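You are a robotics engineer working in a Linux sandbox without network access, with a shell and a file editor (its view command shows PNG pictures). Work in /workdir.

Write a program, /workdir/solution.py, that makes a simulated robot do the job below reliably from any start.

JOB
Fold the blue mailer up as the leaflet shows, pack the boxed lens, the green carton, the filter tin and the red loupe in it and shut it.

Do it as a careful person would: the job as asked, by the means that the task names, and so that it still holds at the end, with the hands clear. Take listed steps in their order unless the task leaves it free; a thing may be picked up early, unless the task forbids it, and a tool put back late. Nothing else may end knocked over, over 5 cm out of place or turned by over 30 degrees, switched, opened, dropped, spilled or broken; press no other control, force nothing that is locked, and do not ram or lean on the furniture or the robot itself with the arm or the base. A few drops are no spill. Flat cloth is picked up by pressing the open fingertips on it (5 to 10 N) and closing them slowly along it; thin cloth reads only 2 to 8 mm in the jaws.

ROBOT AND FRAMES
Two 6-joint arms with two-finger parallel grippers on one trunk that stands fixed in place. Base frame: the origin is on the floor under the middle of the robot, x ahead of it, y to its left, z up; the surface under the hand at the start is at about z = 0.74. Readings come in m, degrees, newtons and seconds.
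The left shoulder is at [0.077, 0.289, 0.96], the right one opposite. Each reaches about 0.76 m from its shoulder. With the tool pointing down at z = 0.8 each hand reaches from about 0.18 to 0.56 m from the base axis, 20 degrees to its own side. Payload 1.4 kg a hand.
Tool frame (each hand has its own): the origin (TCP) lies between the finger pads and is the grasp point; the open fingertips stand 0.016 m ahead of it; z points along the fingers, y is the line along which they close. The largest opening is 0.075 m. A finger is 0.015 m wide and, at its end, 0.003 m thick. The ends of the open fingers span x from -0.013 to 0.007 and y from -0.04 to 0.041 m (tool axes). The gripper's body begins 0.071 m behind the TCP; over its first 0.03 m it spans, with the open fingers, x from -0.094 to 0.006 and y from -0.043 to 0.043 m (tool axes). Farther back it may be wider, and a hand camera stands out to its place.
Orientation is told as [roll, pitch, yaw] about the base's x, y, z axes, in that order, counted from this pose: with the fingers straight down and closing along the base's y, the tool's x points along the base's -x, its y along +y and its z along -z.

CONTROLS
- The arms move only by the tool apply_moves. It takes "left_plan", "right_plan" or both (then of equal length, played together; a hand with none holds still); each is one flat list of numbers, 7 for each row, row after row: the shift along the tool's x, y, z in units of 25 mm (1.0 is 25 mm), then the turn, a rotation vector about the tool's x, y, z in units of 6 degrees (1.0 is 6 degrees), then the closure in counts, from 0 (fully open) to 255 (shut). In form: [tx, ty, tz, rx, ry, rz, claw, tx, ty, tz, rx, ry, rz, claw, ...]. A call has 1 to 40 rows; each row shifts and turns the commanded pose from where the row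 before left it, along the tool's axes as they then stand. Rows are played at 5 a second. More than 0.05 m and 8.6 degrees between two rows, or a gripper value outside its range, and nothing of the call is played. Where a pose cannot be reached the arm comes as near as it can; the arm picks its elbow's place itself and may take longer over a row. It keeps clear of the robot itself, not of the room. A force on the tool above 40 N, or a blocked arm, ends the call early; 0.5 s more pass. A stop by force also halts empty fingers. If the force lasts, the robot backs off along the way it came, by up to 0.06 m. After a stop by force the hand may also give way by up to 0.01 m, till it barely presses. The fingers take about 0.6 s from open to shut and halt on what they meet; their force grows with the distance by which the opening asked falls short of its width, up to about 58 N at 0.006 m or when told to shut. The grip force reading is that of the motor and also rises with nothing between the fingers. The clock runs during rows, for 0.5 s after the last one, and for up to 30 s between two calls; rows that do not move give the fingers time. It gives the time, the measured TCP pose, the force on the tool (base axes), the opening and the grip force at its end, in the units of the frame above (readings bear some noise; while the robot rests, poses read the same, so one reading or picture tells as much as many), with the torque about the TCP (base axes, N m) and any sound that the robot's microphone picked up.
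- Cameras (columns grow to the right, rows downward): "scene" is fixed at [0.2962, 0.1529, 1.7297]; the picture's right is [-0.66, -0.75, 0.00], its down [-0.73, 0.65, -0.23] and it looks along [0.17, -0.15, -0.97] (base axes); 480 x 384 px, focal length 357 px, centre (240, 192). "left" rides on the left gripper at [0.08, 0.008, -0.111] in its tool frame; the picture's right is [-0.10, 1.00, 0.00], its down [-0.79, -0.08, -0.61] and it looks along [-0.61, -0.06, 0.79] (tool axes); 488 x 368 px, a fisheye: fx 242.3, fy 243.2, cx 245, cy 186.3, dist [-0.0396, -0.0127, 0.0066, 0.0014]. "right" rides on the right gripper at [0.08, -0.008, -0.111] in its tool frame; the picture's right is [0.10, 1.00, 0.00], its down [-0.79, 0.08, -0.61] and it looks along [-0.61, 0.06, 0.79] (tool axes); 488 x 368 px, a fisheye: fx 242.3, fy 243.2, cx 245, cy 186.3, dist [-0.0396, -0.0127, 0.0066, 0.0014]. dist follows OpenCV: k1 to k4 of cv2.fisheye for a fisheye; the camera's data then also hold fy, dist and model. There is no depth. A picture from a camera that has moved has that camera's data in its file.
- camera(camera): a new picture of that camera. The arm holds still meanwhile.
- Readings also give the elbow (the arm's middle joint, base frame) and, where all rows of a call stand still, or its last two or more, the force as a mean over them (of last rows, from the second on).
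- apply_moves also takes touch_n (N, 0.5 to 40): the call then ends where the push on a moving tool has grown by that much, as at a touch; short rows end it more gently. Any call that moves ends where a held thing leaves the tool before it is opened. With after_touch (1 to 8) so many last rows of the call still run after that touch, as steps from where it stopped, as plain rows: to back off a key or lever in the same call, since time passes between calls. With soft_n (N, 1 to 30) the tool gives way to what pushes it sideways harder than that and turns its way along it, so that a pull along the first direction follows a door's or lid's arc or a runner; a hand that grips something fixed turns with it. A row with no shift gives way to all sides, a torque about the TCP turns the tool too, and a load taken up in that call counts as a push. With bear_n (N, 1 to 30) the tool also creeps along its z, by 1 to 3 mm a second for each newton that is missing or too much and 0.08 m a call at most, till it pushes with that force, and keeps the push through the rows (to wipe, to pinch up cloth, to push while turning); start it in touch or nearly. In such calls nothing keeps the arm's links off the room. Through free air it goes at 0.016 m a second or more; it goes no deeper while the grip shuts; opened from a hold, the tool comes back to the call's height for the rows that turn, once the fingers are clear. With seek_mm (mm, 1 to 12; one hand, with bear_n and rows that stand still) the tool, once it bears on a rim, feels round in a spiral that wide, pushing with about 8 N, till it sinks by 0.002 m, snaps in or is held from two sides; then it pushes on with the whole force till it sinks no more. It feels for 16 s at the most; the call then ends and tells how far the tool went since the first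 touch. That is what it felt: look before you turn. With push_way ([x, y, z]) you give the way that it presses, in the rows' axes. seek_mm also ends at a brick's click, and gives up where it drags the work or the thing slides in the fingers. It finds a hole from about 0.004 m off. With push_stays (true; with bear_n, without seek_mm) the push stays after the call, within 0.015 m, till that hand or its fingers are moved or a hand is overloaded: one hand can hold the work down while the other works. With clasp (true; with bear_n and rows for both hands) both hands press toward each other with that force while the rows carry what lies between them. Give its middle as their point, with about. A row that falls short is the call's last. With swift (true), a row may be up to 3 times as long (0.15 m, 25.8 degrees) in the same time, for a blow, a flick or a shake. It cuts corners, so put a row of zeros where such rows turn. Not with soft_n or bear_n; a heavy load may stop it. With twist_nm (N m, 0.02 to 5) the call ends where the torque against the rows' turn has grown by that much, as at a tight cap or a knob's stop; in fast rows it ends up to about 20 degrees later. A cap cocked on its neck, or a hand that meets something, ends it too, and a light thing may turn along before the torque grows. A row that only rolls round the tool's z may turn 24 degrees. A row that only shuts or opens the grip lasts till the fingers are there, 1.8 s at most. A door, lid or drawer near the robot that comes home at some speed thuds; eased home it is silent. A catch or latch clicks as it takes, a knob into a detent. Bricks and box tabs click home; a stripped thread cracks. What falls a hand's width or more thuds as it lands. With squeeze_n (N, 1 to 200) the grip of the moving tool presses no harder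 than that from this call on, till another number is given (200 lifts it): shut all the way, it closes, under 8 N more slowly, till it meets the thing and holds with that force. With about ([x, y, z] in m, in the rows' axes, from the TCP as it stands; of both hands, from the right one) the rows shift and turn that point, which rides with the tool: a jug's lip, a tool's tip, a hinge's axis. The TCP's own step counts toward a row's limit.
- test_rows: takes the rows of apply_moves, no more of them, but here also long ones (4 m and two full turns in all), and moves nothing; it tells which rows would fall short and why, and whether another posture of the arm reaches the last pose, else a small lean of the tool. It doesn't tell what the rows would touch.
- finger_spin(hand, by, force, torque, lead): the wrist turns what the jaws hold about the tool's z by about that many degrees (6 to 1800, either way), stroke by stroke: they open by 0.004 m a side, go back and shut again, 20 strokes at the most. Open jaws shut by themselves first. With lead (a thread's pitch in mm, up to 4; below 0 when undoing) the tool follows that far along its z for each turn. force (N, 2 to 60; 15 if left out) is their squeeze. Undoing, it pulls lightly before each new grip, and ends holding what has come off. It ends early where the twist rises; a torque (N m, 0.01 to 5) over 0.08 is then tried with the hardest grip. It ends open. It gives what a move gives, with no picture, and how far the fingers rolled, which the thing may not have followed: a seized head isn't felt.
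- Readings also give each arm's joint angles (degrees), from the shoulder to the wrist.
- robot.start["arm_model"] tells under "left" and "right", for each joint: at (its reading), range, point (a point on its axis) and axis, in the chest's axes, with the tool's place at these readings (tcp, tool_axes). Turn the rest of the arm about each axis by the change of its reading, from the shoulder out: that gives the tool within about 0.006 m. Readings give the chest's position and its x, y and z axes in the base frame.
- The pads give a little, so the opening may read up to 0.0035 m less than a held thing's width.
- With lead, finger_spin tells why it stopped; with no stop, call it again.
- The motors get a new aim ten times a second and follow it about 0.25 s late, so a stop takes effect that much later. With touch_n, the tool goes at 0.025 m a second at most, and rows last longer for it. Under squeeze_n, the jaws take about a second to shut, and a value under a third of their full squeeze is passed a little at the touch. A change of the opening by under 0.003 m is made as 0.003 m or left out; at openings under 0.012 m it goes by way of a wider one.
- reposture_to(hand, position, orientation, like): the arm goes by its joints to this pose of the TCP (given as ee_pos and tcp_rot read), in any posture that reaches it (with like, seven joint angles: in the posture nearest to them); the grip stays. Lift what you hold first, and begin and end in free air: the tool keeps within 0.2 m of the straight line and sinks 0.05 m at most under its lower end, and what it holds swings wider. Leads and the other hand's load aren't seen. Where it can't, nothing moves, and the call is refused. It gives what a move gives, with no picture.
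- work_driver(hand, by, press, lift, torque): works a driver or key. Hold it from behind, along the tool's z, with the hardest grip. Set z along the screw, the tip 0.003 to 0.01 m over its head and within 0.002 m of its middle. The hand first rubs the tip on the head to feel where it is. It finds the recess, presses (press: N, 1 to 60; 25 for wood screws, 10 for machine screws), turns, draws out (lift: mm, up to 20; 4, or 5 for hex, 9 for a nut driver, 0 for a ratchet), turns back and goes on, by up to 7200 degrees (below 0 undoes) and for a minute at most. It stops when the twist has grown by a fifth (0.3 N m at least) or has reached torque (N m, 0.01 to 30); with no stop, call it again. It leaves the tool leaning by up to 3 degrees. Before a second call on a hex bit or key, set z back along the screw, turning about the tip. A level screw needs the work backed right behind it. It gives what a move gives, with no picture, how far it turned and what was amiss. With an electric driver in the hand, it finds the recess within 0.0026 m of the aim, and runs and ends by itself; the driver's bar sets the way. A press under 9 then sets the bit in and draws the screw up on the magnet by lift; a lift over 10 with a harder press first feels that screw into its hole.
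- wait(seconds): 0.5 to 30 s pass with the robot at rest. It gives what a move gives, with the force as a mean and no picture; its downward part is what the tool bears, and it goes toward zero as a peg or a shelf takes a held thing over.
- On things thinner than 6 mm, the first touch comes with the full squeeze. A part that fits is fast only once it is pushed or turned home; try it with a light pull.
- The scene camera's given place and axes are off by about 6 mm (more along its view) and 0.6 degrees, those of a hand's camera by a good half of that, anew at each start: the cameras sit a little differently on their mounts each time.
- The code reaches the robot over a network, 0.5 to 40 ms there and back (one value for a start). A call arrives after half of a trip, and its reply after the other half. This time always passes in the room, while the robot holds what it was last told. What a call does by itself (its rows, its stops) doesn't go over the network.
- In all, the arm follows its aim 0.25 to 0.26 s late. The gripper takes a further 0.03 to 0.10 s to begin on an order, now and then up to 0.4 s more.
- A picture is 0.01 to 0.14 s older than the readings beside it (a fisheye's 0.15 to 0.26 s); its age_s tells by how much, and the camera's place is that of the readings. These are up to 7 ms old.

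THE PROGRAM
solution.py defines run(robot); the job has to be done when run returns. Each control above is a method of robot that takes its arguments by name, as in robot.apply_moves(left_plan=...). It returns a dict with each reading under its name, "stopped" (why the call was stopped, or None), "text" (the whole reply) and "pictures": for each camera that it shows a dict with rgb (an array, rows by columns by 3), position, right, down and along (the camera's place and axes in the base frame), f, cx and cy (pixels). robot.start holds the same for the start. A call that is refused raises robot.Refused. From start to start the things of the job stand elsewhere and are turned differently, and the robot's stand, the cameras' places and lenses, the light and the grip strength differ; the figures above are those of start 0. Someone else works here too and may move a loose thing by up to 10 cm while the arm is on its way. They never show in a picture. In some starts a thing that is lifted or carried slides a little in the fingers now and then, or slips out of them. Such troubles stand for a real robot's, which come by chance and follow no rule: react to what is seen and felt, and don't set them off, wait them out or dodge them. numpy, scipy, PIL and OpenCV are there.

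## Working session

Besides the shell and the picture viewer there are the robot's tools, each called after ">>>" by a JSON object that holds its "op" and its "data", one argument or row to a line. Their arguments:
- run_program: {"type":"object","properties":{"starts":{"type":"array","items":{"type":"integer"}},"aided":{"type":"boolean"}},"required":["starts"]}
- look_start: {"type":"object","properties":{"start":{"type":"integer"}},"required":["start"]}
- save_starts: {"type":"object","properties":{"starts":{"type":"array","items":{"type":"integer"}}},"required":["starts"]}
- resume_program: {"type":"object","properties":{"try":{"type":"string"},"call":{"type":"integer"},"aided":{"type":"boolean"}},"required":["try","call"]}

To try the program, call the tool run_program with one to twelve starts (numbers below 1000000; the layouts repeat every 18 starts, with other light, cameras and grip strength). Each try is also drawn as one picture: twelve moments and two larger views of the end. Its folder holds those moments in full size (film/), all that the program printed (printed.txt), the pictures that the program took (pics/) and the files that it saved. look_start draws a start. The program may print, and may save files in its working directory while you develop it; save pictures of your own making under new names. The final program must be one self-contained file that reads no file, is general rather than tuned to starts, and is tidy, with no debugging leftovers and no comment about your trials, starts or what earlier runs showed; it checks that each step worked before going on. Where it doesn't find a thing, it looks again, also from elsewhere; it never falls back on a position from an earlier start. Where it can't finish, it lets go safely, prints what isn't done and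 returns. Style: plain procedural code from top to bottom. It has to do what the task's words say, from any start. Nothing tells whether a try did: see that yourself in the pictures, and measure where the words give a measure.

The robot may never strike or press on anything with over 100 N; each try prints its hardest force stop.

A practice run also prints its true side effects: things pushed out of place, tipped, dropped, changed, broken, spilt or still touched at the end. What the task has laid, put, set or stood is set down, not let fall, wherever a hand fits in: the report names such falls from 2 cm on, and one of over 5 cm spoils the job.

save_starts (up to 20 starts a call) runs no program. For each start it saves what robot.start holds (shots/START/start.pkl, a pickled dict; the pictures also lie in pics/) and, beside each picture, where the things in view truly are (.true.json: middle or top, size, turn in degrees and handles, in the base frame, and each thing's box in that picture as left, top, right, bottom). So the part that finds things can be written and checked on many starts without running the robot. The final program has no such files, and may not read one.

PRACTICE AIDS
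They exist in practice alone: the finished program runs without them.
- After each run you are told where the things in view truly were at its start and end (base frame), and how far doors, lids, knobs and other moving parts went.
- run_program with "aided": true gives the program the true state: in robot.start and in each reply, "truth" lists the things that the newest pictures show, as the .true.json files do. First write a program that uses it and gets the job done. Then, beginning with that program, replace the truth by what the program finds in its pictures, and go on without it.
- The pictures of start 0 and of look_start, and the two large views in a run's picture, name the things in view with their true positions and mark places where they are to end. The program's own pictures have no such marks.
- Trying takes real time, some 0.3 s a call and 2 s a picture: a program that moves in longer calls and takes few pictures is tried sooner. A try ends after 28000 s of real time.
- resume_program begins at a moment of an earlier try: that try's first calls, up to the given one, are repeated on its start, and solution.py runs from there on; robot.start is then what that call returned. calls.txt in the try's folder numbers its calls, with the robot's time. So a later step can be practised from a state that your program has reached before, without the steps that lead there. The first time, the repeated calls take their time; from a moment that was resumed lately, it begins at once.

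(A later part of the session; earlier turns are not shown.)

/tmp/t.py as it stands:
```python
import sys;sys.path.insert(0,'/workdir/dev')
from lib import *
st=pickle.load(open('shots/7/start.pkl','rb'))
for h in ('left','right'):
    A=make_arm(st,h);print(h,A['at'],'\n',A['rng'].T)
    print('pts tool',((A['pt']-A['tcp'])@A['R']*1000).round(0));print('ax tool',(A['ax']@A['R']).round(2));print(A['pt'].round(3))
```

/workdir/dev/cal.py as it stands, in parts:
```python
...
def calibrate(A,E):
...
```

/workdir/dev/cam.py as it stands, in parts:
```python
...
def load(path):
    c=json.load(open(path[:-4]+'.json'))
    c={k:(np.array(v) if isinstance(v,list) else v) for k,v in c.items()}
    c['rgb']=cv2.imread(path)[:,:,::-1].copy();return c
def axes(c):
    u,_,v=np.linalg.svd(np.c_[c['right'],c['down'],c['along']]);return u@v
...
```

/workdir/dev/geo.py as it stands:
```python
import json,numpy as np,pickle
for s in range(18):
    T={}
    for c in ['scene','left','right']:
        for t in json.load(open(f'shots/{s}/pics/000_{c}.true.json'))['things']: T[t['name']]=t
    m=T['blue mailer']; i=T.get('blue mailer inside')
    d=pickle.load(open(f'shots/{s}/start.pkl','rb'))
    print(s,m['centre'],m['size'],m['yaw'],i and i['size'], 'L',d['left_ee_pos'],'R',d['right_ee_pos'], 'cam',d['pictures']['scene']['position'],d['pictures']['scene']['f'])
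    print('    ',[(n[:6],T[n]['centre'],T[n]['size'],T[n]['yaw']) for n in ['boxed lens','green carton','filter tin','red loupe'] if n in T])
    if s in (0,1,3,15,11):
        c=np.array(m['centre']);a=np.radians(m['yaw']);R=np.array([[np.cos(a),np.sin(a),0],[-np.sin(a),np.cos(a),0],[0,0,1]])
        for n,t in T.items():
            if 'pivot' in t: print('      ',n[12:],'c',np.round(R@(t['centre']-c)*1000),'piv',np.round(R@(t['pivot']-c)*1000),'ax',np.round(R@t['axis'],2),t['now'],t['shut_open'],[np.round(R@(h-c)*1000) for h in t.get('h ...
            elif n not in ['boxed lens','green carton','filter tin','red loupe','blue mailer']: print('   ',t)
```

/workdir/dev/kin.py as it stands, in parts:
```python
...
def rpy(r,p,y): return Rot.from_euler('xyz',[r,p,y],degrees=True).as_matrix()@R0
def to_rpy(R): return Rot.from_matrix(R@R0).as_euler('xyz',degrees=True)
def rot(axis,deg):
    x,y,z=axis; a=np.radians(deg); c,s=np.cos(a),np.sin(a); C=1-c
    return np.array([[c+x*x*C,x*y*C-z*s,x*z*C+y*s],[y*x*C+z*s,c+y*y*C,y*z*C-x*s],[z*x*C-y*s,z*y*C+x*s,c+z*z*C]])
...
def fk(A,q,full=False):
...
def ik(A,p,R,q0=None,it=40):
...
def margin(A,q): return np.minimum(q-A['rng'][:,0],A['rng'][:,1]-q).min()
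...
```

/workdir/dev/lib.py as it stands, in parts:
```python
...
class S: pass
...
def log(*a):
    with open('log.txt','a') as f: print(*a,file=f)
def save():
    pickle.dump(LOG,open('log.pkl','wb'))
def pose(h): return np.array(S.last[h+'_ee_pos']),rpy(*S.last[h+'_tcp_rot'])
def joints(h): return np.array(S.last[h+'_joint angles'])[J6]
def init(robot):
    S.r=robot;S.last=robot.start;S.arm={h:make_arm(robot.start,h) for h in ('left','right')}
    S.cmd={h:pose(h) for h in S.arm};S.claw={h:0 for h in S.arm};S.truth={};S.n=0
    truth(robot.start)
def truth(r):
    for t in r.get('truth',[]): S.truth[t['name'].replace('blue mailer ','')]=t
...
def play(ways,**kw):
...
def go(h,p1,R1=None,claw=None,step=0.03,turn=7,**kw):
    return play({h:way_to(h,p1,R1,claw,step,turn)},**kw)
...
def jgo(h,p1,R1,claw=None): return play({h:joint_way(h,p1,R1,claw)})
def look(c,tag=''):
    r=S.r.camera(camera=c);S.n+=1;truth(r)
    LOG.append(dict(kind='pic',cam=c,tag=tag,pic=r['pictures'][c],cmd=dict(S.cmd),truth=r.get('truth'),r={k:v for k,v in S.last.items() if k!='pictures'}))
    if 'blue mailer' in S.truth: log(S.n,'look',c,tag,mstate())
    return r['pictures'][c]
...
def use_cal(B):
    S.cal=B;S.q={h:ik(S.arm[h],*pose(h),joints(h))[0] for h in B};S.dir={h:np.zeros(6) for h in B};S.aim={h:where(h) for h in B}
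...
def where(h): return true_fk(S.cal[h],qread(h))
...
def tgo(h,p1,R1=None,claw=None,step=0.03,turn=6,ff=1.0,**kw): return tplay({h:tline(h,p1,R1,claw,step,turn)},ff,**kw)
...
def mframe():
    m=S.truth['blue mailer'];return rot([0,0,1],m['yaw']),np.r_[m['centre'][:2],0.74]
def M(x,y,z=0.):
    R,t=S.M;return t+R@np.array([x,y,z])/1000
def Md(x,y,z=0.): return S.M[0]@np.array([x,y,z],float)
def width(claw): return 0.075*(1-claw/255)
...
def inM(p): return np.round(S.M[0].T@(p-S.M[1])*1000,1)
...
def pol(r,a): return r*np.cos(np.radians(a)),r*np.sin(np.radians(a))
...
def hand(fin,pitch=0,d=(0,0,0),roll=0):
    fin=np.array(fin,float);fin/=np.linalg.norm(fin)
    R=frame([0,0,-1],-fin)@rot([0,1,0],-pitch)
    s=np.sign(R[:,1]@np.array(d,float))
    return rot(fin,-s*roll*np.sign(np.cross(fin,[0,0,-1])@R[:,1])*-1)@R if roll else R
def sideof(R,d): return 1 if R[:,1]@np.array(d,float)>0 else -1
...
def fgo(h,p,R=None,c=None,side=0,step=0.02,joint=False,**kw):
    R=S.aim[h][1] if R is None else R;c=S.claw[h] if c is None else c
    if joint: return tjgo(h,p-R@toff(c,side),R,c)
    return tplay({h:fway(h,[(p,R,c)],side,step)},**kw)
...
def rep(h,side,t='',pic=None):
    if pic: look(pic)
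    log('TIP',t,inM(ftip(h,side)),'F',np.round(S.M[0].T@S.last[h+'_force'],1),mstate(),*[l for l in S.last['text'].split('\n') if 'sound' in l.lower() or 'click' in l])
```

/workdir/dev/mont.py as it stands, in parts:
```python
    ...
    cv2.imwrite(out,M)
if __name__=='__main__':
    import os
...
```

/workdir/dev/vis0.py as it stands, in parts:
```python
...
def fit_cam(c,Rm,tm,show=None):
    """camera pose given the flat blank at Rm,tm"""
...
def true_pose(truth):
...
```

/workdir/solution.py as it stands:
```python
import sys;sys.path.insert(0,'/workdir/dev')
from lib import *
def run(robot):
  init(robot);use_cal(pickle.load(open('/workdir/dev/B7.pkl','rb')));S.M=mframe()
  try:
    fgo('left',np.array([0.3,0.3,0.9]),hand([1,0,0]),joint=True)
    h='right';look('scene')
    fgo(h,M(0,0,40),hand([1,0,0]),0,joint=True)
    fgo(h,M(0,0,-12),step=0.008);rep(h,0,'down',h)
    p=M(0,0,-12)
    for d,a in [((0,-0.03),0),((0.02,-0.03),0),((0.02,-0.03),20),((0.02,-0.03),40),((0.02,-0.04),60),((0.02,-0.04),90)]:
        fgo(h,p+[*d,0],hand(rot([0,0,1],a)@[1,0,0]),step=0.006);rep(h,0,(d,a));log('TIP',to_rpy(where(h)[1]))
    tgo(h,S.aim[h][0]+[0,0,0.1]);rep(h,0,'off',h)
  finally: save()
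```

```bash
cd /workdir
cat runs/004_start7/solution.py; cat runs/004_start7/calls.txt | tail -3; cat dev/t.py; python3 dev/geo.py | grep -v '^       ' | cut -c1-330 | grep -A1 '^[0-9]' | grep -v '^--' | sed 's/\[0.186, 0.118, 0.003\]//' | cut -c1-300
```

```text
import sys;sys.path.insert(0,'/workdir/dev')
from lib import *
def run(robot):
  init(robot)
  try:
    rng=np.random.default_rng(1)
    m=np.array(S.truth['blue mailer']['centre'])
    for h,o,s in (('right','left',-1),('left','right',1)):
        jgo(o,[0.25,-s*0.42,0.95],rpy(0,0,-s*20))
        if h=='right': jgo(h,[0.25,s*0.42,0.95],rpy(0,0,s*20));look('scene')
        k=0
        while k<22:
            p=m+[rng.uniform(-.04,.12),rng.uniform(-.1,.1)+s*0.03,rng.uniform(.04,.16)]
            R=rot([0,0,1],rng.uniform(-110,50)*s)@rpy(rng.uniform(-30,30),rng.uniform(-25,25),0)
            q,e=ik(S.arm[h],p,R)
            if e>1e-4 or margin(S.arm[h],q)<6: continue
            go(h,S.cmd[h][0]+[0,0,0.03]) if S.cmd[h][0][2]<0.82 else None
            jgo(h,p,R,255 if k%3==2 else 0);play({h:[(p,R,S.claw[h])]*2});look(h);k+=1
        go(h,S.cmd[h][0]+[0,0,0.05])
  finally: save()
150 164.6 s apply_moves
151 164.6 s camera
152 165.6 s apply_moves
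import sys,pickle;sys.path.insert(0,'/workdir/dev')
from lib import *
from cam import *
from mont import mont
res=0.004
Y,X=np.meshgrid(np.arange(0.65,-0.65,-res),np.arange(0.95,0.0,-res))
ims=[]
for s in range(18):
    c=load(f'shots/{s}/pics/000_scene.png')
    o=warp(c,np.stack([X,Y,X*0+.74],-1))[:,:,::-1].copy()
    for x in np.arange(0,1,.1):
        for y in np.arange(-.6,.61,.1): cv2.circle(o,(int(round((.65-y)/res)),int(round((.95-x)/res))),3 if abs(x-.4)+abs(y)<1e-6 else 1,(0,0,255),-1)
    ims.append(o)
mont(ims,'view/a.png',5,1,list(range(18)))
for s,pts in ((2,[(140,75),(200,62),(262,305),(186,323)]),(8,[(290,325),(255,381)]),(5,[(40,368),(85,255)])):
    c=load(f'shots/{s}/pics/000_scene.png');d=ray(c,pts)
    for z in (0.86,0.9): print(s,z,np.round(c['position']+d*((z-c['position'][2])/d[:,2])[:,None],3)[:,:2].tolist())
0 [0.554, -0.024, 0.741]  78.0 [0.142, 0.091] L [0.3121, 0.1189, 0.953] R [0.2498, -0.1029, 1.0098] cam [0.2962 0.1529 1.7297] 357.3
     [('boxed ', [0.384, 0.222, 0.753], [0.052, 0.036, 0.027], -65.0), ('green ', [0.519, 0.338, 0.751], [0.056, 0.034, 0.022], 26.0), ('filter', [0.403, -0.342, 0.75], [0.045, 0.045, 0.02], 164.0), ('red lo', [0.544, -0.312, 0.754], [0.038, 0.038, 0.028], -17.0)]
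1 [0.426, 0.044, 0.741]  145.0 [0.142, 0.091] L [0.2971, 0.1518, 1.0229] R [0.2662, -0.0645, 1.0062] cam [ 0.171  -0.6153  1.4716] 470.9
     [('boxed ', [0.304, 0.465, 0.753], [0.052, 0.036, 0.027], 174.0), ('green ', [0.387, 0.293, 0.751], [0.056, 0.034, 0.022], -65.0), ('filter', [0.238, -0.251, 0.75], [0.045, 0.045, 0.02], 77.0), ('red lo', [0.368, -0.317, 0.754], [0.038, 0.038, 0.028], 46.0)]
2 [0.338, -0.044, 0.741]  -125.0 [0.142, 0.091] L [0.268, 0.0587, 0.9528] R [0.3409, -0.1976, 0.9527] cam [ 0.1253 -0.2681  1.8115] 297.0
     [('boxed ', [0.407, 0.303, 0.753], [0.052, 0.036, 0.027], 112.0), ('green ', [0.207, 0.219, 0.751], [0.056, 0.034, 0.022], -23.0), ('filter', [0.294, -0.278, 0.75], [0.045, 0.045, 0.02], -35.0), ('red lo', [0.27, -0.458, 0.754], [0.038, 0.038, 0.028], -85.0)]
3 [0.401, 0.036, 0.741]  -69.0 [0.142, 0.091] L [0.3578, 0.1646, 0.9524] R [0.3145, -0.1077, 0.9526] cam [ 0.1553 -0.2029  2.1033] 527.5
     [('boxed ', [0.477, 0.282, 0.753], [0.052, 0.036, 0.027], -69.0), ('green ', [0.351, 0.294, 0.751], [0.056, 0.034, 0.022], 22.0), ('filter', [0.354, -0.229, 0.75], [0.045, 0.045, 0.02], 145.0), ('red lo', [0.66, -0.083, 0.754], [0.038, 0.038, 0.028], -6.0)]
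4 [0.368, 0.029, 0.741]  -2.0 [0.142, 0.091] L [0.3553, 0.17, 0.9532] R [0.3601, -0.1598, 0.9536] cam [ 0.2008 -0.1735  1.7813] 452.2
     [('boxed ', [0.557, 0.261, 0.753], [0.052, 0.036, 0.027], -4.0), ('green ', [0.381, 0.359, 0.751], [0.056, 0.034, 0.022], -169.0), ('filter', [0.271, -0.317, 0.75], [0.045, 0.045, 0.02], -48.0), ('red lo', [0.526, -0.381, 0.754], [0.038, 0.038, 0.028], -46.0)]
5 [0.414, 0.017, 0.741]  -122.0 [0.142, 0.091] L [0.356, 0.2178, 0.9773] R [0.3162, -0.1038, 0.9531] cam [0.1358 0.0141 2.1401] 527.5
     [('boxed ', [0.407, 0.265, 0.753], [0.052, 0.036, 0.027], -54.0), ('green ', [0.369, 0.437, 0.751], [0.056, 0.034, 0.022], -39.0), ('filter', [0.473, -0.269, 0.75], [0.045, 0.045, 0.02], -14.0), ('red lo', [0.615, -0.27, 0.754], [0.038, 0.038, 0.028], 93.0)]
6 [0.503, -0.042, 0.741]  75.0 [0.142, 0.091] L [0.2654, 0.0671, 1.0118] R [0.2962, -0.154, 0.986] cam [ 0.2103 -0.1711  1.8166] 466.7
     [('boxed ', [0.471, 0.365, 0.753], [0.052, 0.036, 0.027], 113.0), ('green ', [0.317, 0.204, 0.751], [0.056, 0.034, 0.022], -113.0), ('filter', [0.487, -0.36, 0.75], [0.045, 0.045, 0.02], -159.0), ('red lo', [0.326, -0.361, 0.754], [0.038, 0.038, 0.028], -73.0)]
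7 [0.346, -0.045, 0.741]  -90.0 [0.142, 0.091] L [0.2596, 0.0898, 1.0157] R [0.3684, -0.2278, 0.9523] cam [ 0.1735 -0.2812  1.702 ] 435.8
     [('boxed ', [0.488, 0.225, 0.753], [0.052, 0.036, 0.027], 117.0), ('green ', [0.392, 0.282, 0.751], [0.056, 0.034, 0.022], 154.0), ('filter', [0.4, -0.363, 0.75], [0.045, 0.045, 0.02], -111.0), ('red lo', [0.481, -0.302, 0.754], [0.038, 0.038, 0.028], 150.0)]
8 [0.371, -0.049, 0.741]  -78.0 [0.142, 0.091] L [0.2695, 0.0427, 0.9522] R [0.3444, -0.2413, 0.9519] cam [ 0.1041 -0.3198  1.783 ] 361.6
     [('boxed ', [0.436, 0.169, 0.753], [0.052, 0.036, 0.027], 118.0), ('green ', [0.441, 0.258, 0.751], [0.056, 0.034, 0.022], -96.0), ('filter', [0.585, -0.509, 0.75], [0.045, 0.045, 0.02], 54.0), ('red lo', [0.358, -0.454, 0.754], [0.038, 0.038, 0.028], 132.0)]
9 [0.343, 0.021, 0.741]  -84.0 [0.142, 0.091] L [0.3148, 0.1066, 0.9832] R [0.255, -0.0941, 1.0152] cam [ 0.1624 -0.1267  1.7764] 497.5
     [('boxed ', [0.386, 0.372, 0.753], [0.052, 0.036, 0.027], -152.0), ('green ', [0.425, 0.247, 0.751], [0.056, 0.034, 0.022], -14.0), ('filter', [0.482, -0.371, 0.75], [0.045, 0.045, 0.02], 25.0), ('red lo', [0.402, -0.314, 0.754], [0.038, 0.038, 0.028], -134.0)]
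10 [0.377, -0.048, 0.741]  -102.0 [0.142, 0.091] L [0.2833, 0.4321, 0.9822] R [0.3303, -0.2147, 0.953] cam [ 0.2973 -0.1395  1.8413] 366.0
     [('boxed ', [0.492, 0.329, 0.753], [0.052, 0.036, 0.027], -46.0), ('green ', [0.586, 0.184, 0.751], [0.056, 0.034, 0.022], 20.0), ('filter', [0.408, -0.352, 0.75], [0.045, 0.045, 0.02], -168.0), ('red lo', [0.522, -0.463, 0.754], [0.038, 0.038, 0.028], -145.0)]
11 [0.486, -0.035, 0.741]  75.0 [0.142, 0.091] L [0.3539, 0.1713, 0.9535] R [0.257, -0.473, 1.0023] cam [0.2278 0.0589 1.7679] 412.8
     [('boxed ', [0.336, 0.29, 0.753], [0.052, 0.036, 0.027], -96.0), ('green ', [0.622, 0.265, 0.751], [0.056, 0.034, 0.022], -84.0), ('filter', [0.637, -0.287, 0.75], [0.045, 0.045, 0.02], -132.0), ('red lo', [0.415, -0.309, 0.754], [0.038, 0.038, 0.028], 77.0)]
12 [0.416, -0.07, 0.741]  75.0 [0.142, 0.091] L [0.3069, 0.1279, 1.0071] R [0.3383, -0.2023, 0.9529] cam [0.0843 0.1095 2.0849] 527.5
     [('boxed ', [0.382, 0.319, 0.753], [0.052, 0.036, 0.027], 64.0), ('green ', [0.492, 0.244, 0.751], [0.056, 0.034, 0.022], -17.0), ('filter', [0.239, -0.294, 0.75], [0.045, 0.045, 0.02], -136.0), ('red lo', [0.409, -0.34, 0.754], [0.038, 0.038, 0.028], 98.0)]
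13 [0.325, 0.035, 0.741]  -69.0 [0.142, 0.091] L [0.3607, 0.1582, 0.9522] R [0.3176, -0.0953, 0.9552] cam [ 0.2029 -0.2719  1.7654] 343.0
     [('boxed ', [0.544, 0.278, 0.753], [0.052, 0.036, 0.027], 35.0), ('green ', [0.374, 0.357, 0.751], [0.056, 0.034, 0.022], 43.0), ('filter', [0.401, -0.243, 0.75], [0.045, 0.045, 0.02], -48.0), ('red lo', [0.264, -0.294, 0.754], [0.038, 0.038, 0.028], 16.0)]
14 [0.432, -0.122, 0.741]  0.0 [0.142, 0.091] L [0.2722, 0.0307, 0.9536] R [0.2817, -0.1775, 0.9935] cam [-0.0067 -0.0763  1.7931] 466.1
     [('boxed ', [0.39, 0.236, 0.753], [0.052, 0.036, 0.027], -85.0), ('green ', [0.289, 0.302, 0.751], [0.056, 0.034, 0.022], -104.0), ('filter', [0.349, -0.301, 0.75], [0.045, 0.045, 0.02], 94.0), ('red lo', [0.322, -0.437, 0.754], [0.038, 0.038, 0.028], 65.0)]
15 [0.409, -0.049, 0.741]  -109.0 [0.142, 0.091] L [0.2766, 0.4449, 0.951] R [0.2491, -0.4806, 1.0232] cam [0.2777 0.1575 1.8438] 459.3
     [('boxed ', [0.576, 0.228, 0.753], [0.052, 0.036, 0.027], -111.0), ('green ', [0.465, 0.236, 0.751], [0.056, 0.034, 0.022], 135.0), ('filter', [0.616, -0.313, 0.75], [0.045, 0.045, 0.02], -62.0), ('red lo', [0.442, -0.297, 0.754], [0.038, 0.038, 0.028], 111.0)]
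16 [0.458, -0.103, 0.741]  -117.0 [0.142, 0.091] L [0.2736, 0.0169, 0.9528] R [0.3574, -0.2696, 0.952] cam [ 0.1441 -0.4083  2.1146] 503.4
     [('boxed ', [0.385, 0.156, 0.753], [0.052, 0.036, 0.027], -27.0), ('green ', [0.488, 0.23, 0.751], [0.056, 0.034, 0.022], -111.0), ('filter', [0.571, -0.542, 0.75], [0.045, 0.045, 0.02], -114.0), ('red lo', [0.411, -0.41, 0.754], [0.038, 0.038, 0.028], 66.0)]
17 [0.51, -0.112, 0.741]  158.0 [0.142, 0.091] L [0.2952, 0.4114, 0.9511] R [0.3019, -0.2535, 0.9526] cam [ 0.3388 -0.3893  1.798 ] 429.8
     [('boxed ', [0.552, 0.288, 0.753], [0.052, 0.036, 0.027], -171.0), ('green ', [0.597, 0.107, 0.751], [0.056, 0.034, 0.022], -99.0), ('filter', [0.416, -0.485, 0.75], [0.045, 0.045, 0.02], -173.0), ('red lo', [0.64, -0.488, 0.754], [0.038, 0.038, 0.028], -113.0)]
```

```bash
cd /workdir; cat > dev/col.py <<'E'
import numpy as np
from kin import *
def _seg(a,b,r,n): return [[*(np.array(a)+(np.array(b)-np.array(a))*k),r] for k in np.linspace(0,1,n)]
def hand_balls(w):
    """spheres (x,y,z,r in m) in the tool frame"""
    w=w*500;B=[]
    for s in (-1,1):
        B+=[[3,s*(w+2),10,4],[-1,s*(w+4),0,7],[-5,s*(w+6),-15,10],[-20,s*(w+5),-17,8]]
        B+=_seg([-6,s*(w+9),-33],[-40,s*(w+7),-35],11,3)+_seg([-7,s*(w+12),-52],[-68,s*(w+9),-54],13,4)
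    for y in (-31,0,31): B+=_seg([-7,y,-78],[-81,y,-78],15,4)
    B+=_seg([-44,0,-110],[-44,0,-165],33,3)+_seg([0,0,-135],[62,0,-122],11,4)+[[84,0,-117,18]]
    return np.array(B)/1000
def balls(A,q,w):
    p,R,_,P=fk(A,q,True);H=hand_balls(w);H=np.c_[H[:,:3]@R.T+p,H[:,3]]
    wr=p+R@[-.044,0,-.166]
    arm=_seg(P[1],P[2],.04,6)+_seg(P[2],P[3],.042,7)+_seg(P[3],wr,.045,3)
    return H,np.array(arm)
def gap_box(B,lo,hi):
    d=np.maximum(np.maximum(np.array(lo)-B[:,:3],B[:,:3]-np.array(hi)),0)
    return (np.linalg.norm(d,axis=1)-B[:,3]).min()
def gap_body(H,arm): return gap_box(np.r_[H,arm[8:]],[-.2,-.42,.86],[.15,.42,.92])
def gap(B,C): return (np.linalg.norm(B[:,None,:3]-C[None,:,:3],axis=2)-B[:,None,3]-C[None,:,3]).min()
E
cat >> dev/lib.py <<'E'
from col import *
def calib_poses(h,m,n,seed=1):
    s=1 if h=='left' else -1;rng=np.random.default_rng(seed);out=[]
    while len(out)<n:
        p=np.array([rng.uniform(.3,.5),s*rng.uniform(-.08,.2),rng.uniform(.79,.9)])
        R=rot([0,0,1],rng.uniform(-110,30)*s)@rpy(rng.uniform(-35,35),rng.uniform(-35,10),0)
        q,e=ik(S.arm[h],p,R)
        if e>1e-4 or margin(S.arm[h],q)<6: continue
        H,arm=balls(S.arm[h],q,0.075)
        if gap_body(H,arm)<0.04 or (H[:,2]-H[:,3]).min()<0.785: continue
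        c=p+R@[.08,0,-.111];d=R@[-.61,0,.79];v=m-c
        if v@d/np.linalg.norm(v)<0.6: continue
        out.append((q,p,R))
    o=[out.pop(0)]
    while out: o.append(out.pop(int(np.argmin([np.abs(a[0]-o[-1][0]).max() for a in out]))))
    return o
def calib_all():
    from vis0 import true_pose,fit_cam,axes
    B={}
    for h,s in (('right',-1),('left',1)): jgo(h,[0.27,s*0.42,0.97],rpy(0,0,0))
    look('scene');Rm,tm=true_pose(S.truth)
    for h,s in (('right',-1),('left',1)):
        E=[]
        for q,p,R in calib_poses(h,tm+Rm@[0,.05,0],24):
            if S.cmd[h][0][2]<0.83: go(h,S.cmd[h][0]+[0,0,0.03])
            jgo(h,p,R);play({h:[(p,R,0)]*2});c=look(h)
            Rc,tc,n,r,H=fit_cam(c,Rm,tm);log('fit',n,r)
            if n>60: E.append(dict(p=pose(h)[0],R=pose(h)[1],q=joints(h),Rn=axes(c),tn=c['position'],Rc=Rc,tc=tc))
        go(h,S.cmd[h][0]+[0,0,0.05]);jgo(h,[0.27,s*0.42,0.97],rpy(0,0,0))
        B[h],x,r=calibrate(S.arm[h],E);log('TIP cal',h,len(E),r,x[:6])
    return B
E
cat > solution.py <<'E'
import sys;sys.path.insert(0,'/workdir/dev')
from lib import *
def run(robot):
  init(robot)
  try: pickle.dump(calib_all(),open('B.pkl','wb'))
  finally: save()
E
```

```text
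(no output)
```

>>> {"op": "run_program", "data": {
  "starts": [4],
  "aided": true
}}

```text
start 4: the program ran to its end; ended at 155 s after 162 calls; force stops 0; side effects: none; picture: runs/020_start4/film.png
truly, at the start (base frame, m): blue mailer middle [0.368, 0.029, 0.741], turned -2.0 degrees; boxed lens middle [0.557, 0.261, 0.753], turned -4.0 degrees; blue mailer inside top [0.368, 0.033, 0.743], turned -2.0 degrees; green carton middle [0.381, 0.359, 0.751], turned -169.0 degrees; filter tin middle [0.271, -0.317, 0.75], turned -48.0 degrees; red loupe middle [0.526, -0.381, 0.754], turned -46.0 degrees; blue mailer lid middle [0.374, 0.204, 0.741], turned to -0.0 degrees (shut 90.0, open 0.0); blue mailer back wall middle [0.371, 0.117, 0.741], turned to -0.0 degrees (shut 90.0, open 0.0); blue mailer left lid wing middle [0.271, 0.209, 0.741], turned to 0.0 degrees (shut 90.0, open 0.0); blue mailer front wall middle [0.364, -0.058, 0.741], turned to 0.0 degrees (shut 90.0, open 0.0); blue mailer left back ear middle [0.255, 0.12, 0.741], turned to 0.0 degrees (shut 90.0, open 0.0); blue mailer tuck flap middle [0.377, 0.286, 0.741], turned to -0.0 degrees (shut 90.0, open 0.0); blue mailer right lid wing middle [0.478, 0.201, 0.741], turned to 0.0 degrees (shut 90.0, open 0.0); blue mailer right back ear middle [0.487, 0.111, 0.741], turned to 0.0 degrees (shut 90.0, open 0.0); blue mailer right front ear middle [0.48, -0.062, 0.741], turned to -0.0 degrees (shut 90.0, open 0.0); blue mailer left front ear middle [0.248, -0.053, 0.741], turned to -0.0 degrees (shut 90.0, open 0.0)
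truly, at the end (base frame, m): blue mailer middle [0.368, 0.029, 0.741], turned -2.0 degrees; boxed lens middle [0.557, 0.261, 0.753], turned -4.0 degrees; blue mailer inside top [0.368, 0.033, 0.743], turned -2.0 degrees; green carton middle [0.381, 0.359, 0.751], turned -169.0 degrees; filter tin middle [0.271, -0.317, 0.75], turned -48.0 degrees; red loupe middle [0.526, -0.381, 0.754], turned -46.0 degrees; blue mailer tuck flap middle [0.377, 0.286, 0.741], turned to -0.0 degrees (shut 90.0, open 0.0); blue mailer left lid wing middle [0.271, 0.209, 0.741], turned to 0.0 degrees (shut 90.0, open 0.0); blue mailer lid middle [0.374, 0.204, 0.741], turned to -0.0 degrees (shut 90.0, open 0.0); blue mailer right lid wing middle [0.478, 0.201, 0.741], turned to 0.0 degrees (shut 90.0, open 0.0); blue mailer left back ear middle [0.255, 0.12, 0.741], turned to 0.0 degrees (shut 90.0, open 0.0); blue mailer back wall middle [0.371, 0.117, 0.741], turned to -0.0 degrees (shut 90.0, open 0.0); blue mailer left front ear middle [0.248, -0.053, 0.741], turned to -0.0 degrees (shut 90.0, open 0.0); blue mailer front wall middle [0.364, -0.058, 0.741], turned to 0.0 degrees (shut 90.0, open 0.0); blue mailer right back ear middle [0.487, 0.111, 0.741], turned to 0.0 degrees (shut 90.0, open 0.0)
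truly, parts that move: blue mailer lid turns from 90 (shut) to 0 (open) degrees: -0 at the start, -0 to -0 on the way, -0 at the end; blue mailer back wall turns from 90 (shut) to 0 (open) degrees: -0 at the start, -0 to -0 on the way, -0 at the end; blue mailer left lid wing turns from 90 (shut) to 0 (open) degrees: 0 at the start, 0 to 0 on the way, 0 at the end; blue mailer front wall turns from 90 (shut) to 0 (open) degrees: 0 at the start, 0 to 0 on the way, 0 at the end; blue mailer left back ear turns from 90 (shut) to 0 (open) degrees: 0 at the start, 0 to 0 on the way, 0 at the end; blue mailer tuck flap turns from 90 (shut) to 0 (open) degrees: -0 at the start, -0 to -0 on the way, -0 at the end; blue mailer right lid wing turns from 90 (shut) to 0 (open) degrees: 0 at the start, 0 to 0 on the way, 0 at the end; blue mailer right back ear turns from 90 (shut) to 0 (open) degrees: 0 at the start, 0 to 0 on the way, 0 at the end
```

```bash
cd /workdir; grep -h 'TIP\|^fit' runs/020_start4/log.txt | cut -c1-200 | tr '\n' ';' | sed 's/\(\.[0-9][0-9]\)[0-9]*/\1/g'; cp runs/020_start4/B.pkl dev/B4.pkl
```

```text
fit 235 0.20;fit 170 0.20;fit 286 0.21;fit 269 0.17;fit 238 0.18;fit 233 0.15;fit 154 0.14;fit 184 0.18;fit 207 0.15;fit 218 0.18;fit 230 0.23;fit 208 0.24;fit 232 0.27;fit 219 0.21;fit 305 0.24;fit 282 0.24;fit 327 0.22;fit 316 0.22;fit 216 0.19;fit 253 0.22;fit 229 0.34;fit 253 0.25;fit 264 0.22;fit 222 0.20;TIP cal right 24 [0.09 0.1   0.12 0.77 0.98 0.46] [0.57 0.19 0.35 2.03 1.95 0.58];fit 129 0.17;fit 201 0.19;fit 219 0.21;fit 213 0.23;fit 120 0.15;fit 204 0.18;fit 276 0.22;fit 281 0.23;fit 199 0.16;fit 240 0.17;fit 177 0.13;fit 203 0.16;fit 146 0.20;fit 130 0.18;fit 157 0.18;fit 190 0.18;fit 282 0.24;fit 178 0.23;fit 155 0.22;fit 168 0.17;fit 249 0.22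;fit 213 0.23;fit 191 0.20;fit 177 0.23;TIP cal left 24 [0.13 0.09 0.13 0.67 0.68 0.65] [ 0.79 -0.98  0.98 -3.73  2.72 -2.82];
```

```bash
cd /workdir; cat >> dev/lib.py <<'E'
# ---- gap logging and dry run
_to_cmd=to_cmd
def to_cmd(h,way,ff=1.0):
    o='left' if h=='right' else 'right';O=np.r_[balls(S.arm[o],S.q[o],width(S.claw[o]))];g=[9,9,9];out=[]
    for w in way:
        out+=_to_cmd(h,[w],ff);H,arm=balls(S.arm[h],S.q[h],width(w[2]));p,R=S.aim[h];T=hand_balls(width(w[2]))
        g=np.minimum(g,[gap(np.r_[H,arm],O),gap_body(H,arm),margin(S.arm[h],S.q[h])/1000])
    if S.dry and (g<[0.025,0.02,0.004]).any(): print('  gap',h,S.tag,inM(S.aim[h][0]),'other %.0f body %.0f joint %.0f'%tuple(g*1000))
    log('    gap',np.round(g*1000))
    return out
S.dry=False;S.tag=''
class Fake:
    def __init__(s,n,truth=None):
        s.start=pickle.load(open(f'/workdir/shots/{n}/start.pkl','rb'));import json
        s.start['truth']=json.load(open(f'/workdir/shots/{n}/pics/000_scene.true.json'))['things'];s.r=dict(s.start,text='',stopped=None);S.dry=True
        s.p={h:(np.array(s.start[h+'_ee_pos']),rpy(*s.start[h+'_tcp_rot'])) for h in ('left','right')};s.r.pop('truth')
    def apply_moves(s,**k):
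        for h in s.p:
            if h+'_plan' in k:
                p,R=s.p[h]
                for r in np.reshape(k[h+'_plan'],(-1,7)):
                    assert np.linalg.norm(r[:3])<2 and np.linalg.norm(r[3:6])<8.6/6,r
                    p=p+R@r[:3]*.025;R=R@Rot.from_rotvec(np.radians(r[3:6]*6)).as_matrix()
                s.p[h]=p,R;s.r[h+'_ee_pos']=p;s.r[h+'_tcp_rot']=to_rpy(R);s.r[h+'_gripper_width']=width(r[6])
                q=ik(S.arm[h],p,R,S.q[h])[0];s.r[h+'_joint angles']=np.insert(q,2,0)
        return s.r
    def camera(s,camera): return dict(pictures={camera:None})
    def wait(s,seconds): return s.r
_log=log
def log(*a):
    if S.dry and a[0]=='UNREACH': print(S.tag,*a)
    elif not S.dry: _log(*a)
def setM(x,y,yaw):
    S.M=(rot([0,0,1],yaw),np.array([x,y,.74])) if S.dry else mframe()
def home(h):
    s=1 if h=='left' else -1;fgo(h,np.array([0.3,s*0.33,0.92]),hand([1,0,0]),joint=True)
def up(h,d=0.06): tgo(h,S.aim[h][0]+[0,0,d])
E
cat > dev/ops.py <<'E'
from lib import *
def hold(h,x,y,fin,pitch,c=0):
    S.tag='hold';R=hand(fin,pitch);fgo(h,M(x,y,40),R,c,joint=True);fgo(h,M(x,y,-24),step=0.008)
def unhold(h,d=0.07): up(h,d)
def crack(h,x,y0,s,L,fin):
    """hinge at y0, flap runs along s*y"""
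    S.tag='crack';d=Md(0,-s);R=hand(fin,0,d,8);c=120;sd=sideof(R,-d)
    at=lambda r,z:M(x,y0+s*r,z)
    fgo(h,at(L+10,40),R,c,sd,joint=True);fgo(h,at(L+10,-4),side=sd,step=0.008)
    fgo(h,at(L-36,-3),side=sd,step=0.004);rep(h,sd,'edge')
    for r,z in [(L-36,8),(L-36,16),(L-35,22),(L-33,28),(L-30,34)]:
        fgo(h,at(r,z),side=sd,step=0.003);rep(h,sd,(r,z))
    fgo(h,at(L+15,50),side=sd,step=0.008);rep(h,sd,'free')
def swing(h,x,y0,s,pts,fin,pitch=0):
    S.tag='swing';d=Md(0,-s)
    for k,(r,a,t) in enumerate(pts):
        u,z=pol(r,a);fgo(h,M(x,y0+s*u,z+1.5),hand(fin,pitch,d,t),255,step=0.006);rep(h,0,(r,a))
E
cat > solution.py <<'E'
import sys;sys.path.insert(0,'/workdir/dev')
from ops import *
def run(robot):
  init(robot);use_cal(pickle.load(open('/workdir/dev/B4.pkl','rb')));S.M=mframe();X=[1,0,0]
  try:
    home('right');h='left'
    fgo(h,M(0,292,40),hand(X),255,joint=True);look(h);fgo(h,M(0,292,-3),step=0.008)
    for k in range(4):
        fgo(h,M(0,286-30,-3),step=0.006);setM(.368,.029-.03*(k+1),-2);rep(h,0,'push')
    fgo(h,M(0,300,40));look('scene')
    hold('right',0,168,Md(0,1),38)
    crack(h,0,232,1,51,X)
    fgo(h,M(0,295,10),hand(X,0,Md(0,-1),40),255);swing(h,0,232,1,[(40,8,40),(36,30,40),(36,60,35),(36,90,25)],X)
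    fgo(h,M(0,290,50));rep(h,0,'rest',h)
    unhold('right');hold('right',0,15,Md(0,1),38)
    S.tag='grip';R=hand(X,0,Md(0,-1),30);fgo(h,M(0,232+45,60),R,60);fgo(h,M(0,232+16,27),step=0.006);fgo(h,M(0,232+16,27),c=255);wait(0.6);rep(h,0,'grip',h)
    for a in (8,16,24,32,45,60):
        u,z=pol(173,a);t=max(0,30-a);v,w=pol(31,90-t)
        fgo(h,M(0,59+u+v,z+w),hand(X,0,Md(0,-1),t),step=0.006);rep(h,0,a)
    fgo(h,M(0,59+u+v,z+w),c=100);wait(0.5);fgo(h,M(0,59+u+70,z+w+40));rep(h,0,'rest',h);look('scene')
  finally: save()
if __name__=='__main__': run(Fake(4))
E
cd /tmp && python3 /workdir/solution.py
```

```text
  gap left crack [  4.6 229.4  13.1] other 5 body 138 joint 49
  gap left crack [  4.6 229.4  24.1] other 2 body 138 joint 48
  gap left crack [  4.6 229.4  32.1] other 2 body 138 joint 46
  gap left crack [  4.6 230.4  38.1] other 4 body 138 joint 45
  gap left crack [  4.6 232.4  44.1] other 7 body 138 joint 44
  gap left crack [  4.6 235.4  50.1] other 9 body 138 joint 43
  gap left crack [  4.6 280.4  66.1] other 18 body 138 joint 40
  gap left grip [  4.  145.6 194.3] other 133 body 178 joint 4
  gap left grip [  4.  145.6 194.3] other 114 body 193 joint 4
grip UNREACH left [0.38  0.124 0.974] [23.17  34.154 61.686 87.971 87.066 27.187] 0.002926980641785483
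  gap left grip [  4.  215.6 234.3] other 130 body 198 joint 0
```

```bash
cd /workdir; sed -i 's/R=hand(fin,0,d,8);c=120/R=hand(fin,0,d,11);c=150/' dev/ops.py; sed -i "s/hold('right',0,168,Md(0,1),38)/hold('right',0,152,Md(0,1),38)/; s/for a in (8,16,24,32,45,60)/for a in (8,16,24,32,45,55)/" solution.py; cd /tmp && python3 /workdir/solution.py
```

```text
  gap left grip [  4.  228.4 226.2] other 136 body 193 joint 2
```

>>> {"op": "run_program", "data": {
  "starts": [4],
  "aided": true
}}

```text
start 4: the program ran to its end; ended at 64 s after 47 calls; force stops 0; side effects: mailer is still touched; picture: runs/021_start4/film.png
truly, at the start (base frame, m): blue mailer middle [0.368, 0.029, 0.741], turned -2.0 degrees; boxed lens middle [0.557, 0.261, 0.753], turned -4.0 degrees; blue mailer inside top [0.368, 0.033, 0.743], turned -2.0 degrees; green carton middle [0.381, 0.359, 0.751], turned -169.0 degrees; filter tin middle [0.271, -0.317, 0.75], turned -48.0 degrees; red loupe middle [0.526, -0.381, 0.754], turned -46.0 degrees; blue mailer lid middle [0.374, 0.204, 0.741], turned to -0.0 degrees (shut 90.0, open 0.0); blue mailer back wall middle [0.371, 0.117, 0.741], turned to -0.0 degrees (shut 90.0, open 0.0); blue mailer left lid wing middle [0.271, 0.209, 0.741], turned to 0.0 degrees (shut 90.0, open 0.0); blue mailer front wall middle [0.364, -0.058, 0.741], turned to 0.0 degrees (shut 90.0, open 0.0); blue mailer left back ear middle [0.255, 0.12, 0.741], turned to 0.0 degrees (shut 90.0, open 0.0); blue mailer tuck flap middle [0.377, 0.286, 0.741], turned to -0.0 degrees (shut 90.0, open 0.0); blue mailer right lid wing middle [0.478, 0.201, 0.741], turned to 0.0 degrees (shut 90.0, open 0.0); blue mailer right back ear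 middle [0.487, 0.111, 0.741], turned to 0.0 degrees (shut 90.0, open 0.0); blue mailer right front ear middle [0.48, -0.062, 0.741], turned to -0.0 degrees (shut 90.0, open 0.0); blue mailer left front ear middle [0.248, -0.053, 0.741], turned to -0.0 degrees (shut 90.0, open 0.0)
truly, at the end (base frame, m): blue mailer middle [0.366, -0.023, 0.741], turned -3.0 degrees; boxed lens middle [0.557, 0.261, 0.753], turned -4.0 degrees; blue mailer inside top [0.366, -0.019, 0.743], turned -3.0 degrees; green carton middle [0.381, 0.359, 0.751], turned -169.0 degrees; filter tin middle [0.271, -0.317, 0.75], turned -48.0 degrees; red loupe middle [0.526, -0.381, 0.754], turned -46.0 degrees; blue mailer back wall middle [0.37, 0.065, 0.741], turned to -0.0 degrees (shut 90.0, open 0.0); blue mailer front wall middle [0.362, -0.111, 0.742], turned to 0.0 degrees (shut 90.0, open 0.0); blue mailer left outer wall middle [0.244, -0.018, 0.741], turned to 0.0 degrees (shut 90.0, open 0.0); blue mailer right outer wall middle [0.489, -0.029, 0.741], turned to 0.0 degrees (shut 90.0, open 0.0); blue mailer left back ear middle [0.254, 0.069, 0.742], turned to 0.0 degrees (shut 90.0, open 0.0); blue mailer right back ear middle [0.486, 0.058, 0.742], turned to 0.0 degrees (shut 90.0, open 0.0); blue mailer left front ear middle [0.246, -0.104, 0.742], turned to 0.0 degrees (shut 90.0, open 0.0); blue mailer right front ear middle [0.478, -0.115, 0.742], turned to 0.0 degrees (shut 90.0, open 0.0); blue mailer left wall top middle [0.212, -0.016, 0.742], turned to -0.0 degrees (shut 90.0, open 0.0); blue mailer right wall top middle [0.521, -0.03, 0.742], turned to 0.0 degrees (shut 90.0, open 0.0)
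truly, parts that move: blue mailer lid turns from 90 (shut) to 0 (open) degrees: -0 at the start, -0 to 0.1 on the way, 0 at the end; blue mailer back wall turns from 90 (shut) to 0 (open) degrees: -0 at the start, -0 to -0 on the way, -0 at the end; blue mailer left lid wing turns from 90 (shut) to 0 (open) degrees: 0 at the start, 0 to 0 on the way, 0 at the end; blue mailer front wall turns from 90 (shut) to 0 (open) degrees: 0 at the start, 0 to 0 on the way, 0 at the end; blue mailer left back ear turns from 90 (shut) to 0 (open) degrees: 0 at the start, 0 to 0 on the way, 0 at the end; blue mailer tuck flap turns from 90 (shut) to 0 (open) degrees: -0 at the start, -0 to 10.2 on the way, 0 at the end; blue mailer right lid wing turns from 90 (shut) to 0 (open) degrees: 0 at the start, 0 to 0 on the way, 0 at the end; blue mailer right back ear turns from 90 (shut) to 0 (open) degrees: 0 at the start, 0 to 0 on the way, 0 at the end
```

```bash
cd /workdir; grep -h 'TIP' runs/021_start4/log.txt | cut -c1-200
```

```text
TIP push [  1.7 282.    0.9] F [-0.2  2.5  2.6] M [0.367, 0.014, 0.742] yaw -2.0 tilt 0 
TIP push [  1.8 281.6   0.7] F [1.9 3.8 2.6] M [0.367, 0.006, 0.742] yaw -2.0 tilt 0 
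TIP push [ -2.5 282.4   0.6] F [0.2 2.6 2.5] M [0.366, -0.006, 0.742] yaw -3.0 tilt 0 
TIP push [ -2.3 282.8   0.5] F [-1.5  2.3  2.8] M [0.366, -0.022, 0.742] yaw -3.0 tilt 0 
TIP edge [  0.6 277.    0.7] F [-0.7  6.8  3.3] M [0.366, -0.024, 0.742] yaw -3.0 tilt 0 
TIP (15, 8) [  0.2 277.1   3.7] F [ 0.3  7.4 -1.1] M [0.366, -0.024, 0.742] yaw -3.0 tilt 0 tf=3
TIP (15, 16) [  0.1 276.5  10.4] F [ 0.3  6.6 -2.5] M [0.366, -0.024, 0.742] yaw -3.0 tilt 0 tf=10
TIP (16, 22) [  1.3 251.3  22.1] F [-0.7 -1.1 -0.6] M [0.366, -0.024, 0.742] yaw -3.0 tilt 0 
TIP (18, 28) [ -0.9 252.5  28.5] F [ 0.2  0.4 -1. ] M [0.366, -0.024, 0.742] yaw -3.0 tilt 0 
TIP (21, 34) [ -1.3 254.3  33.7] F [-1.4 -0.6 -1.5] M [0.366, -0.024, 0.742] yaw -3.0 tilt 0 
TIP free [ -2.1 299.2  49.2] F [-0.3 -0.  -0.7] M [0.366, -0.024, 0.742] yaw -3.0 tilt 0 
TIP (40, 8) [ -0.9 270.7   5.3] F [ 0.5 -0.1 -0.3] M [0.366, -0.024, 0.742] yaw -3.0 tilt 0 
TIP (36, 30) [ -3.1 262.3  19.3] F [ 0.7  0.1 -0.5] M [0.366, -0.024, 0.742] yaw -3.0 tilt 0 
TIP (36, 60) [ -1.  248.5  30.9] F [ 0.4  0.3 -0.3] M [0.366, -0.024, 0.742] yaw -3.0 tilt 0 
TIP (36, 90) [ -3.  231.3  35.5] F [-0.4 -0.4 -0.7] M [0.366, -0.024, 0.742] yaw -3.0 tilt 0 
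TIP rest [ -0.5 290.1  50.9] F [-0.9  0.3  0. ] M [0.366, -0.024, 0.742] yaw -3.0 tilt 0 
TIP grip [ -2.1 247.6  26.6] F [ 0.3 -0.4  0.4] M [0.366, -0.023, 0.741] yaw -3.0 tilt 0 
TIP 8 [ -0.8 242.9  53. ] F [ 0.4  0.4 -0.5] M [0.366, -0.023, 0.741] yaw -3.0 tilt 0 
TIP 16 [ -1.  233.4  79.5] F [ 0.3 -0.1  0.1] M [0.366, -0.023, 0.741] yaw -3.0 tilt 0 
TIP 24 [ -1.4 221.1 101.3] F [ 1.1 -0.4 -0.7] M [0.366, -0.023, 0.741] yaw -3.0 tilt 0 
TIP 32 [ -1.4 205.8 123. ] F [-1.2  0.5  0.4] M [0.366, -0.023, 0.741] yaw -3.0 tilt 0 
TIP 45 [ -1.9 181.9 149.7] F [-1.3  0.9  0.2] M [0.366, -0.023, 0.741] yaw -3.0 tilt 0 
TIP 55 [ -1.9 159.4 171.6] F [-1.8  0.6 -0.3] M [0.366, -0.023, 0.741] yaw -3.0 tilt 0 
TIP rest [ -0.7 228.9 214. ] F [0.8 0.1 0. ] M [0.366, -0.023, 0.741] yaw -3.0 tilt 0 
```

```bash
cd /workdir; cat > solution.py <<'E'
import sys;sys.path.insert(0,'/workdir/dev')
from ops import *
def ear(robot):
    h='right';X=Md(0,1);d=Md(-1,0);y=80
    hold('left',-10,40,Md(1,0),35)
    R=hand(X,0,d,9);c=130;sd=sideof(R,-d);at=lambda r,z:M(90+r,y,z);L=55
    fgo(h,at(L+10,40),R,c,sd,joint=True);look(h);fgo(h,at(L+10,-4),side=sd,step=0.008)
    for r,z in [(L-22,-3),(L-22,8),(L-22,16),(L-22,22),(L-22,28),(L-22,34)]:
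        fgo(h,at(r,z),side=sd,step=0.003);rep(h,sd,(r,z))
    fgo(h,at(L+15,50),side=sd,step=0.008);rep(h,sd,'free',h)
    fgo(h,at(L+12,5),hand(X,0,d,40),255)
    def sw(pts):
        for r,a,t in pts:
            u,z=pol(r,a);fgo(h,at(u,z+1.5),hand(X,0,d,t),255,step=0.006)
        rep(h,0,pts[-1])
    sw([(42,5,40),(40,30,40),(40,60,35),(40,85,25)]);sw([(45,60,25),(65,35,25)])
    sw([(40,60,35),(40,85,25)]);sw([(45,60,25),(65,35,25)])
    sw([(40,60,35),(40,85,25)]);wait(30);wait(30);rep(h,0,'held');sw([(45,60,25),(65,35,25)]);wait(20);rep(h,0,'later',h)
    for a0 in (30,15,0):
        sw([(75,50,0),(75,90,0),(40,90,0),(40,60,0),(40,a0+3,0)]);sw([(40,60,0),(40,95,0)])
def front(robot):
    h='right';X=[1,0,0];L=58;d=Md(0,1);R=hand(X,0,d,4);c=0;sd=sideof(R,-d);x=30
    S.tag='hold';fgo('left',M(x,35,40),hand(Md(0,-1),38),0,joint=True);fgo('left',M(x,35,-50),step=0.008);rep('left',0,'hold')
    at=lambda r,z:M(x,-59-r,z)
    fgo(h,at(L+10,40),R,c,sd,joint=True);look(h);fgo(h,at(L+10,-4),side=sd,step=0.008)
    fgo(h,at(0,-3),side=sd,step=0.004);rep(h,sd,'edge');log('TIP',to_rpy(where(h)[1]))
    for r,z in [(0,6),(0,12),(0,18),(2,24),(8,30),(20,36)]:
        fgo(h,at(r,z),side=sd,step=0.003);rep(h,sd,(r,z))
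    fgo(h,at(L+15,50),side=sd,step=0.008);rep(h,sd,'free',h)
    up('left');hold('left',0,45,Md(0,-1),40)
    fgo(h,at(L+12,5),hand(X,0,d,40),255)
    swing(h,x,-59,-1,[(45,5,40),(43,30,40),(43,60,35),(43,90,25),(43,110,15)],X);up('left');home('left')
    swing(h,x,-59,-1,[(45,125,10),(45,140,0),(45,155,0),(45,170,0),(45,185,0),(48,200,0)],X);rep(h,0,'',h);fgo(h,at(-50,40));fgo(h,at(-50,100));rep(h,0,'rest',h)
def run(robot):
  init(robot);n=7 if S.truth['blue mailer']['yaw']<-45 else 4
  use_cal(pickle.load(open(f'/workdir/dev/B{n}.pkl','rb')));S.M=mframe()
  try: home('right');home('left');(ear if n==7 else front)(robot)
  finally: save()
if __name__=='__main__': run(Fake(4));run(Fake(7))
E
cd /tmp && python3 /workdir/solution.py
```

```text
  gap right hold [ 32.7 -22.4  13.1] other -16 body 141 joint 42
  gap right hold [ 32.7 -22.4  22.1] other -16 body 143 joint 41
  gap right hold [ 32.7 -22.4  28.1] other -13 body 143 joint 40
  gap right hold [ 32.7 -22.4  34.1] other -13 body 143 joint 39
  gap right hold [ 32.7 -24.4  40.1] other -12 body 143 joint 38
  gap right hold [ 32.7 -30.4  46.1] other -7 body 143 joint 38
  gap right hold [ 32.7 -42.4  52.1] other -2 body 142 joint 38
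  gap right hold [ 32.7 -95.4  66.1] other 15 body 141 joint 39
```

```bash
cd /workdir; sed -i 's/R=hand(X,0,d,4);c=0;/R=hand(X,0,d,7);c=120;/; s/M(x,35,40),hand(Md(0,-1),38)/M(x,56,40),hand(Md(0,-1),40)/; s/M(x,35,-50)/M(x,56,-50)/' solution.py; cd /tmp && python3 /workdir/solution.py
```

```text
(no output)
```

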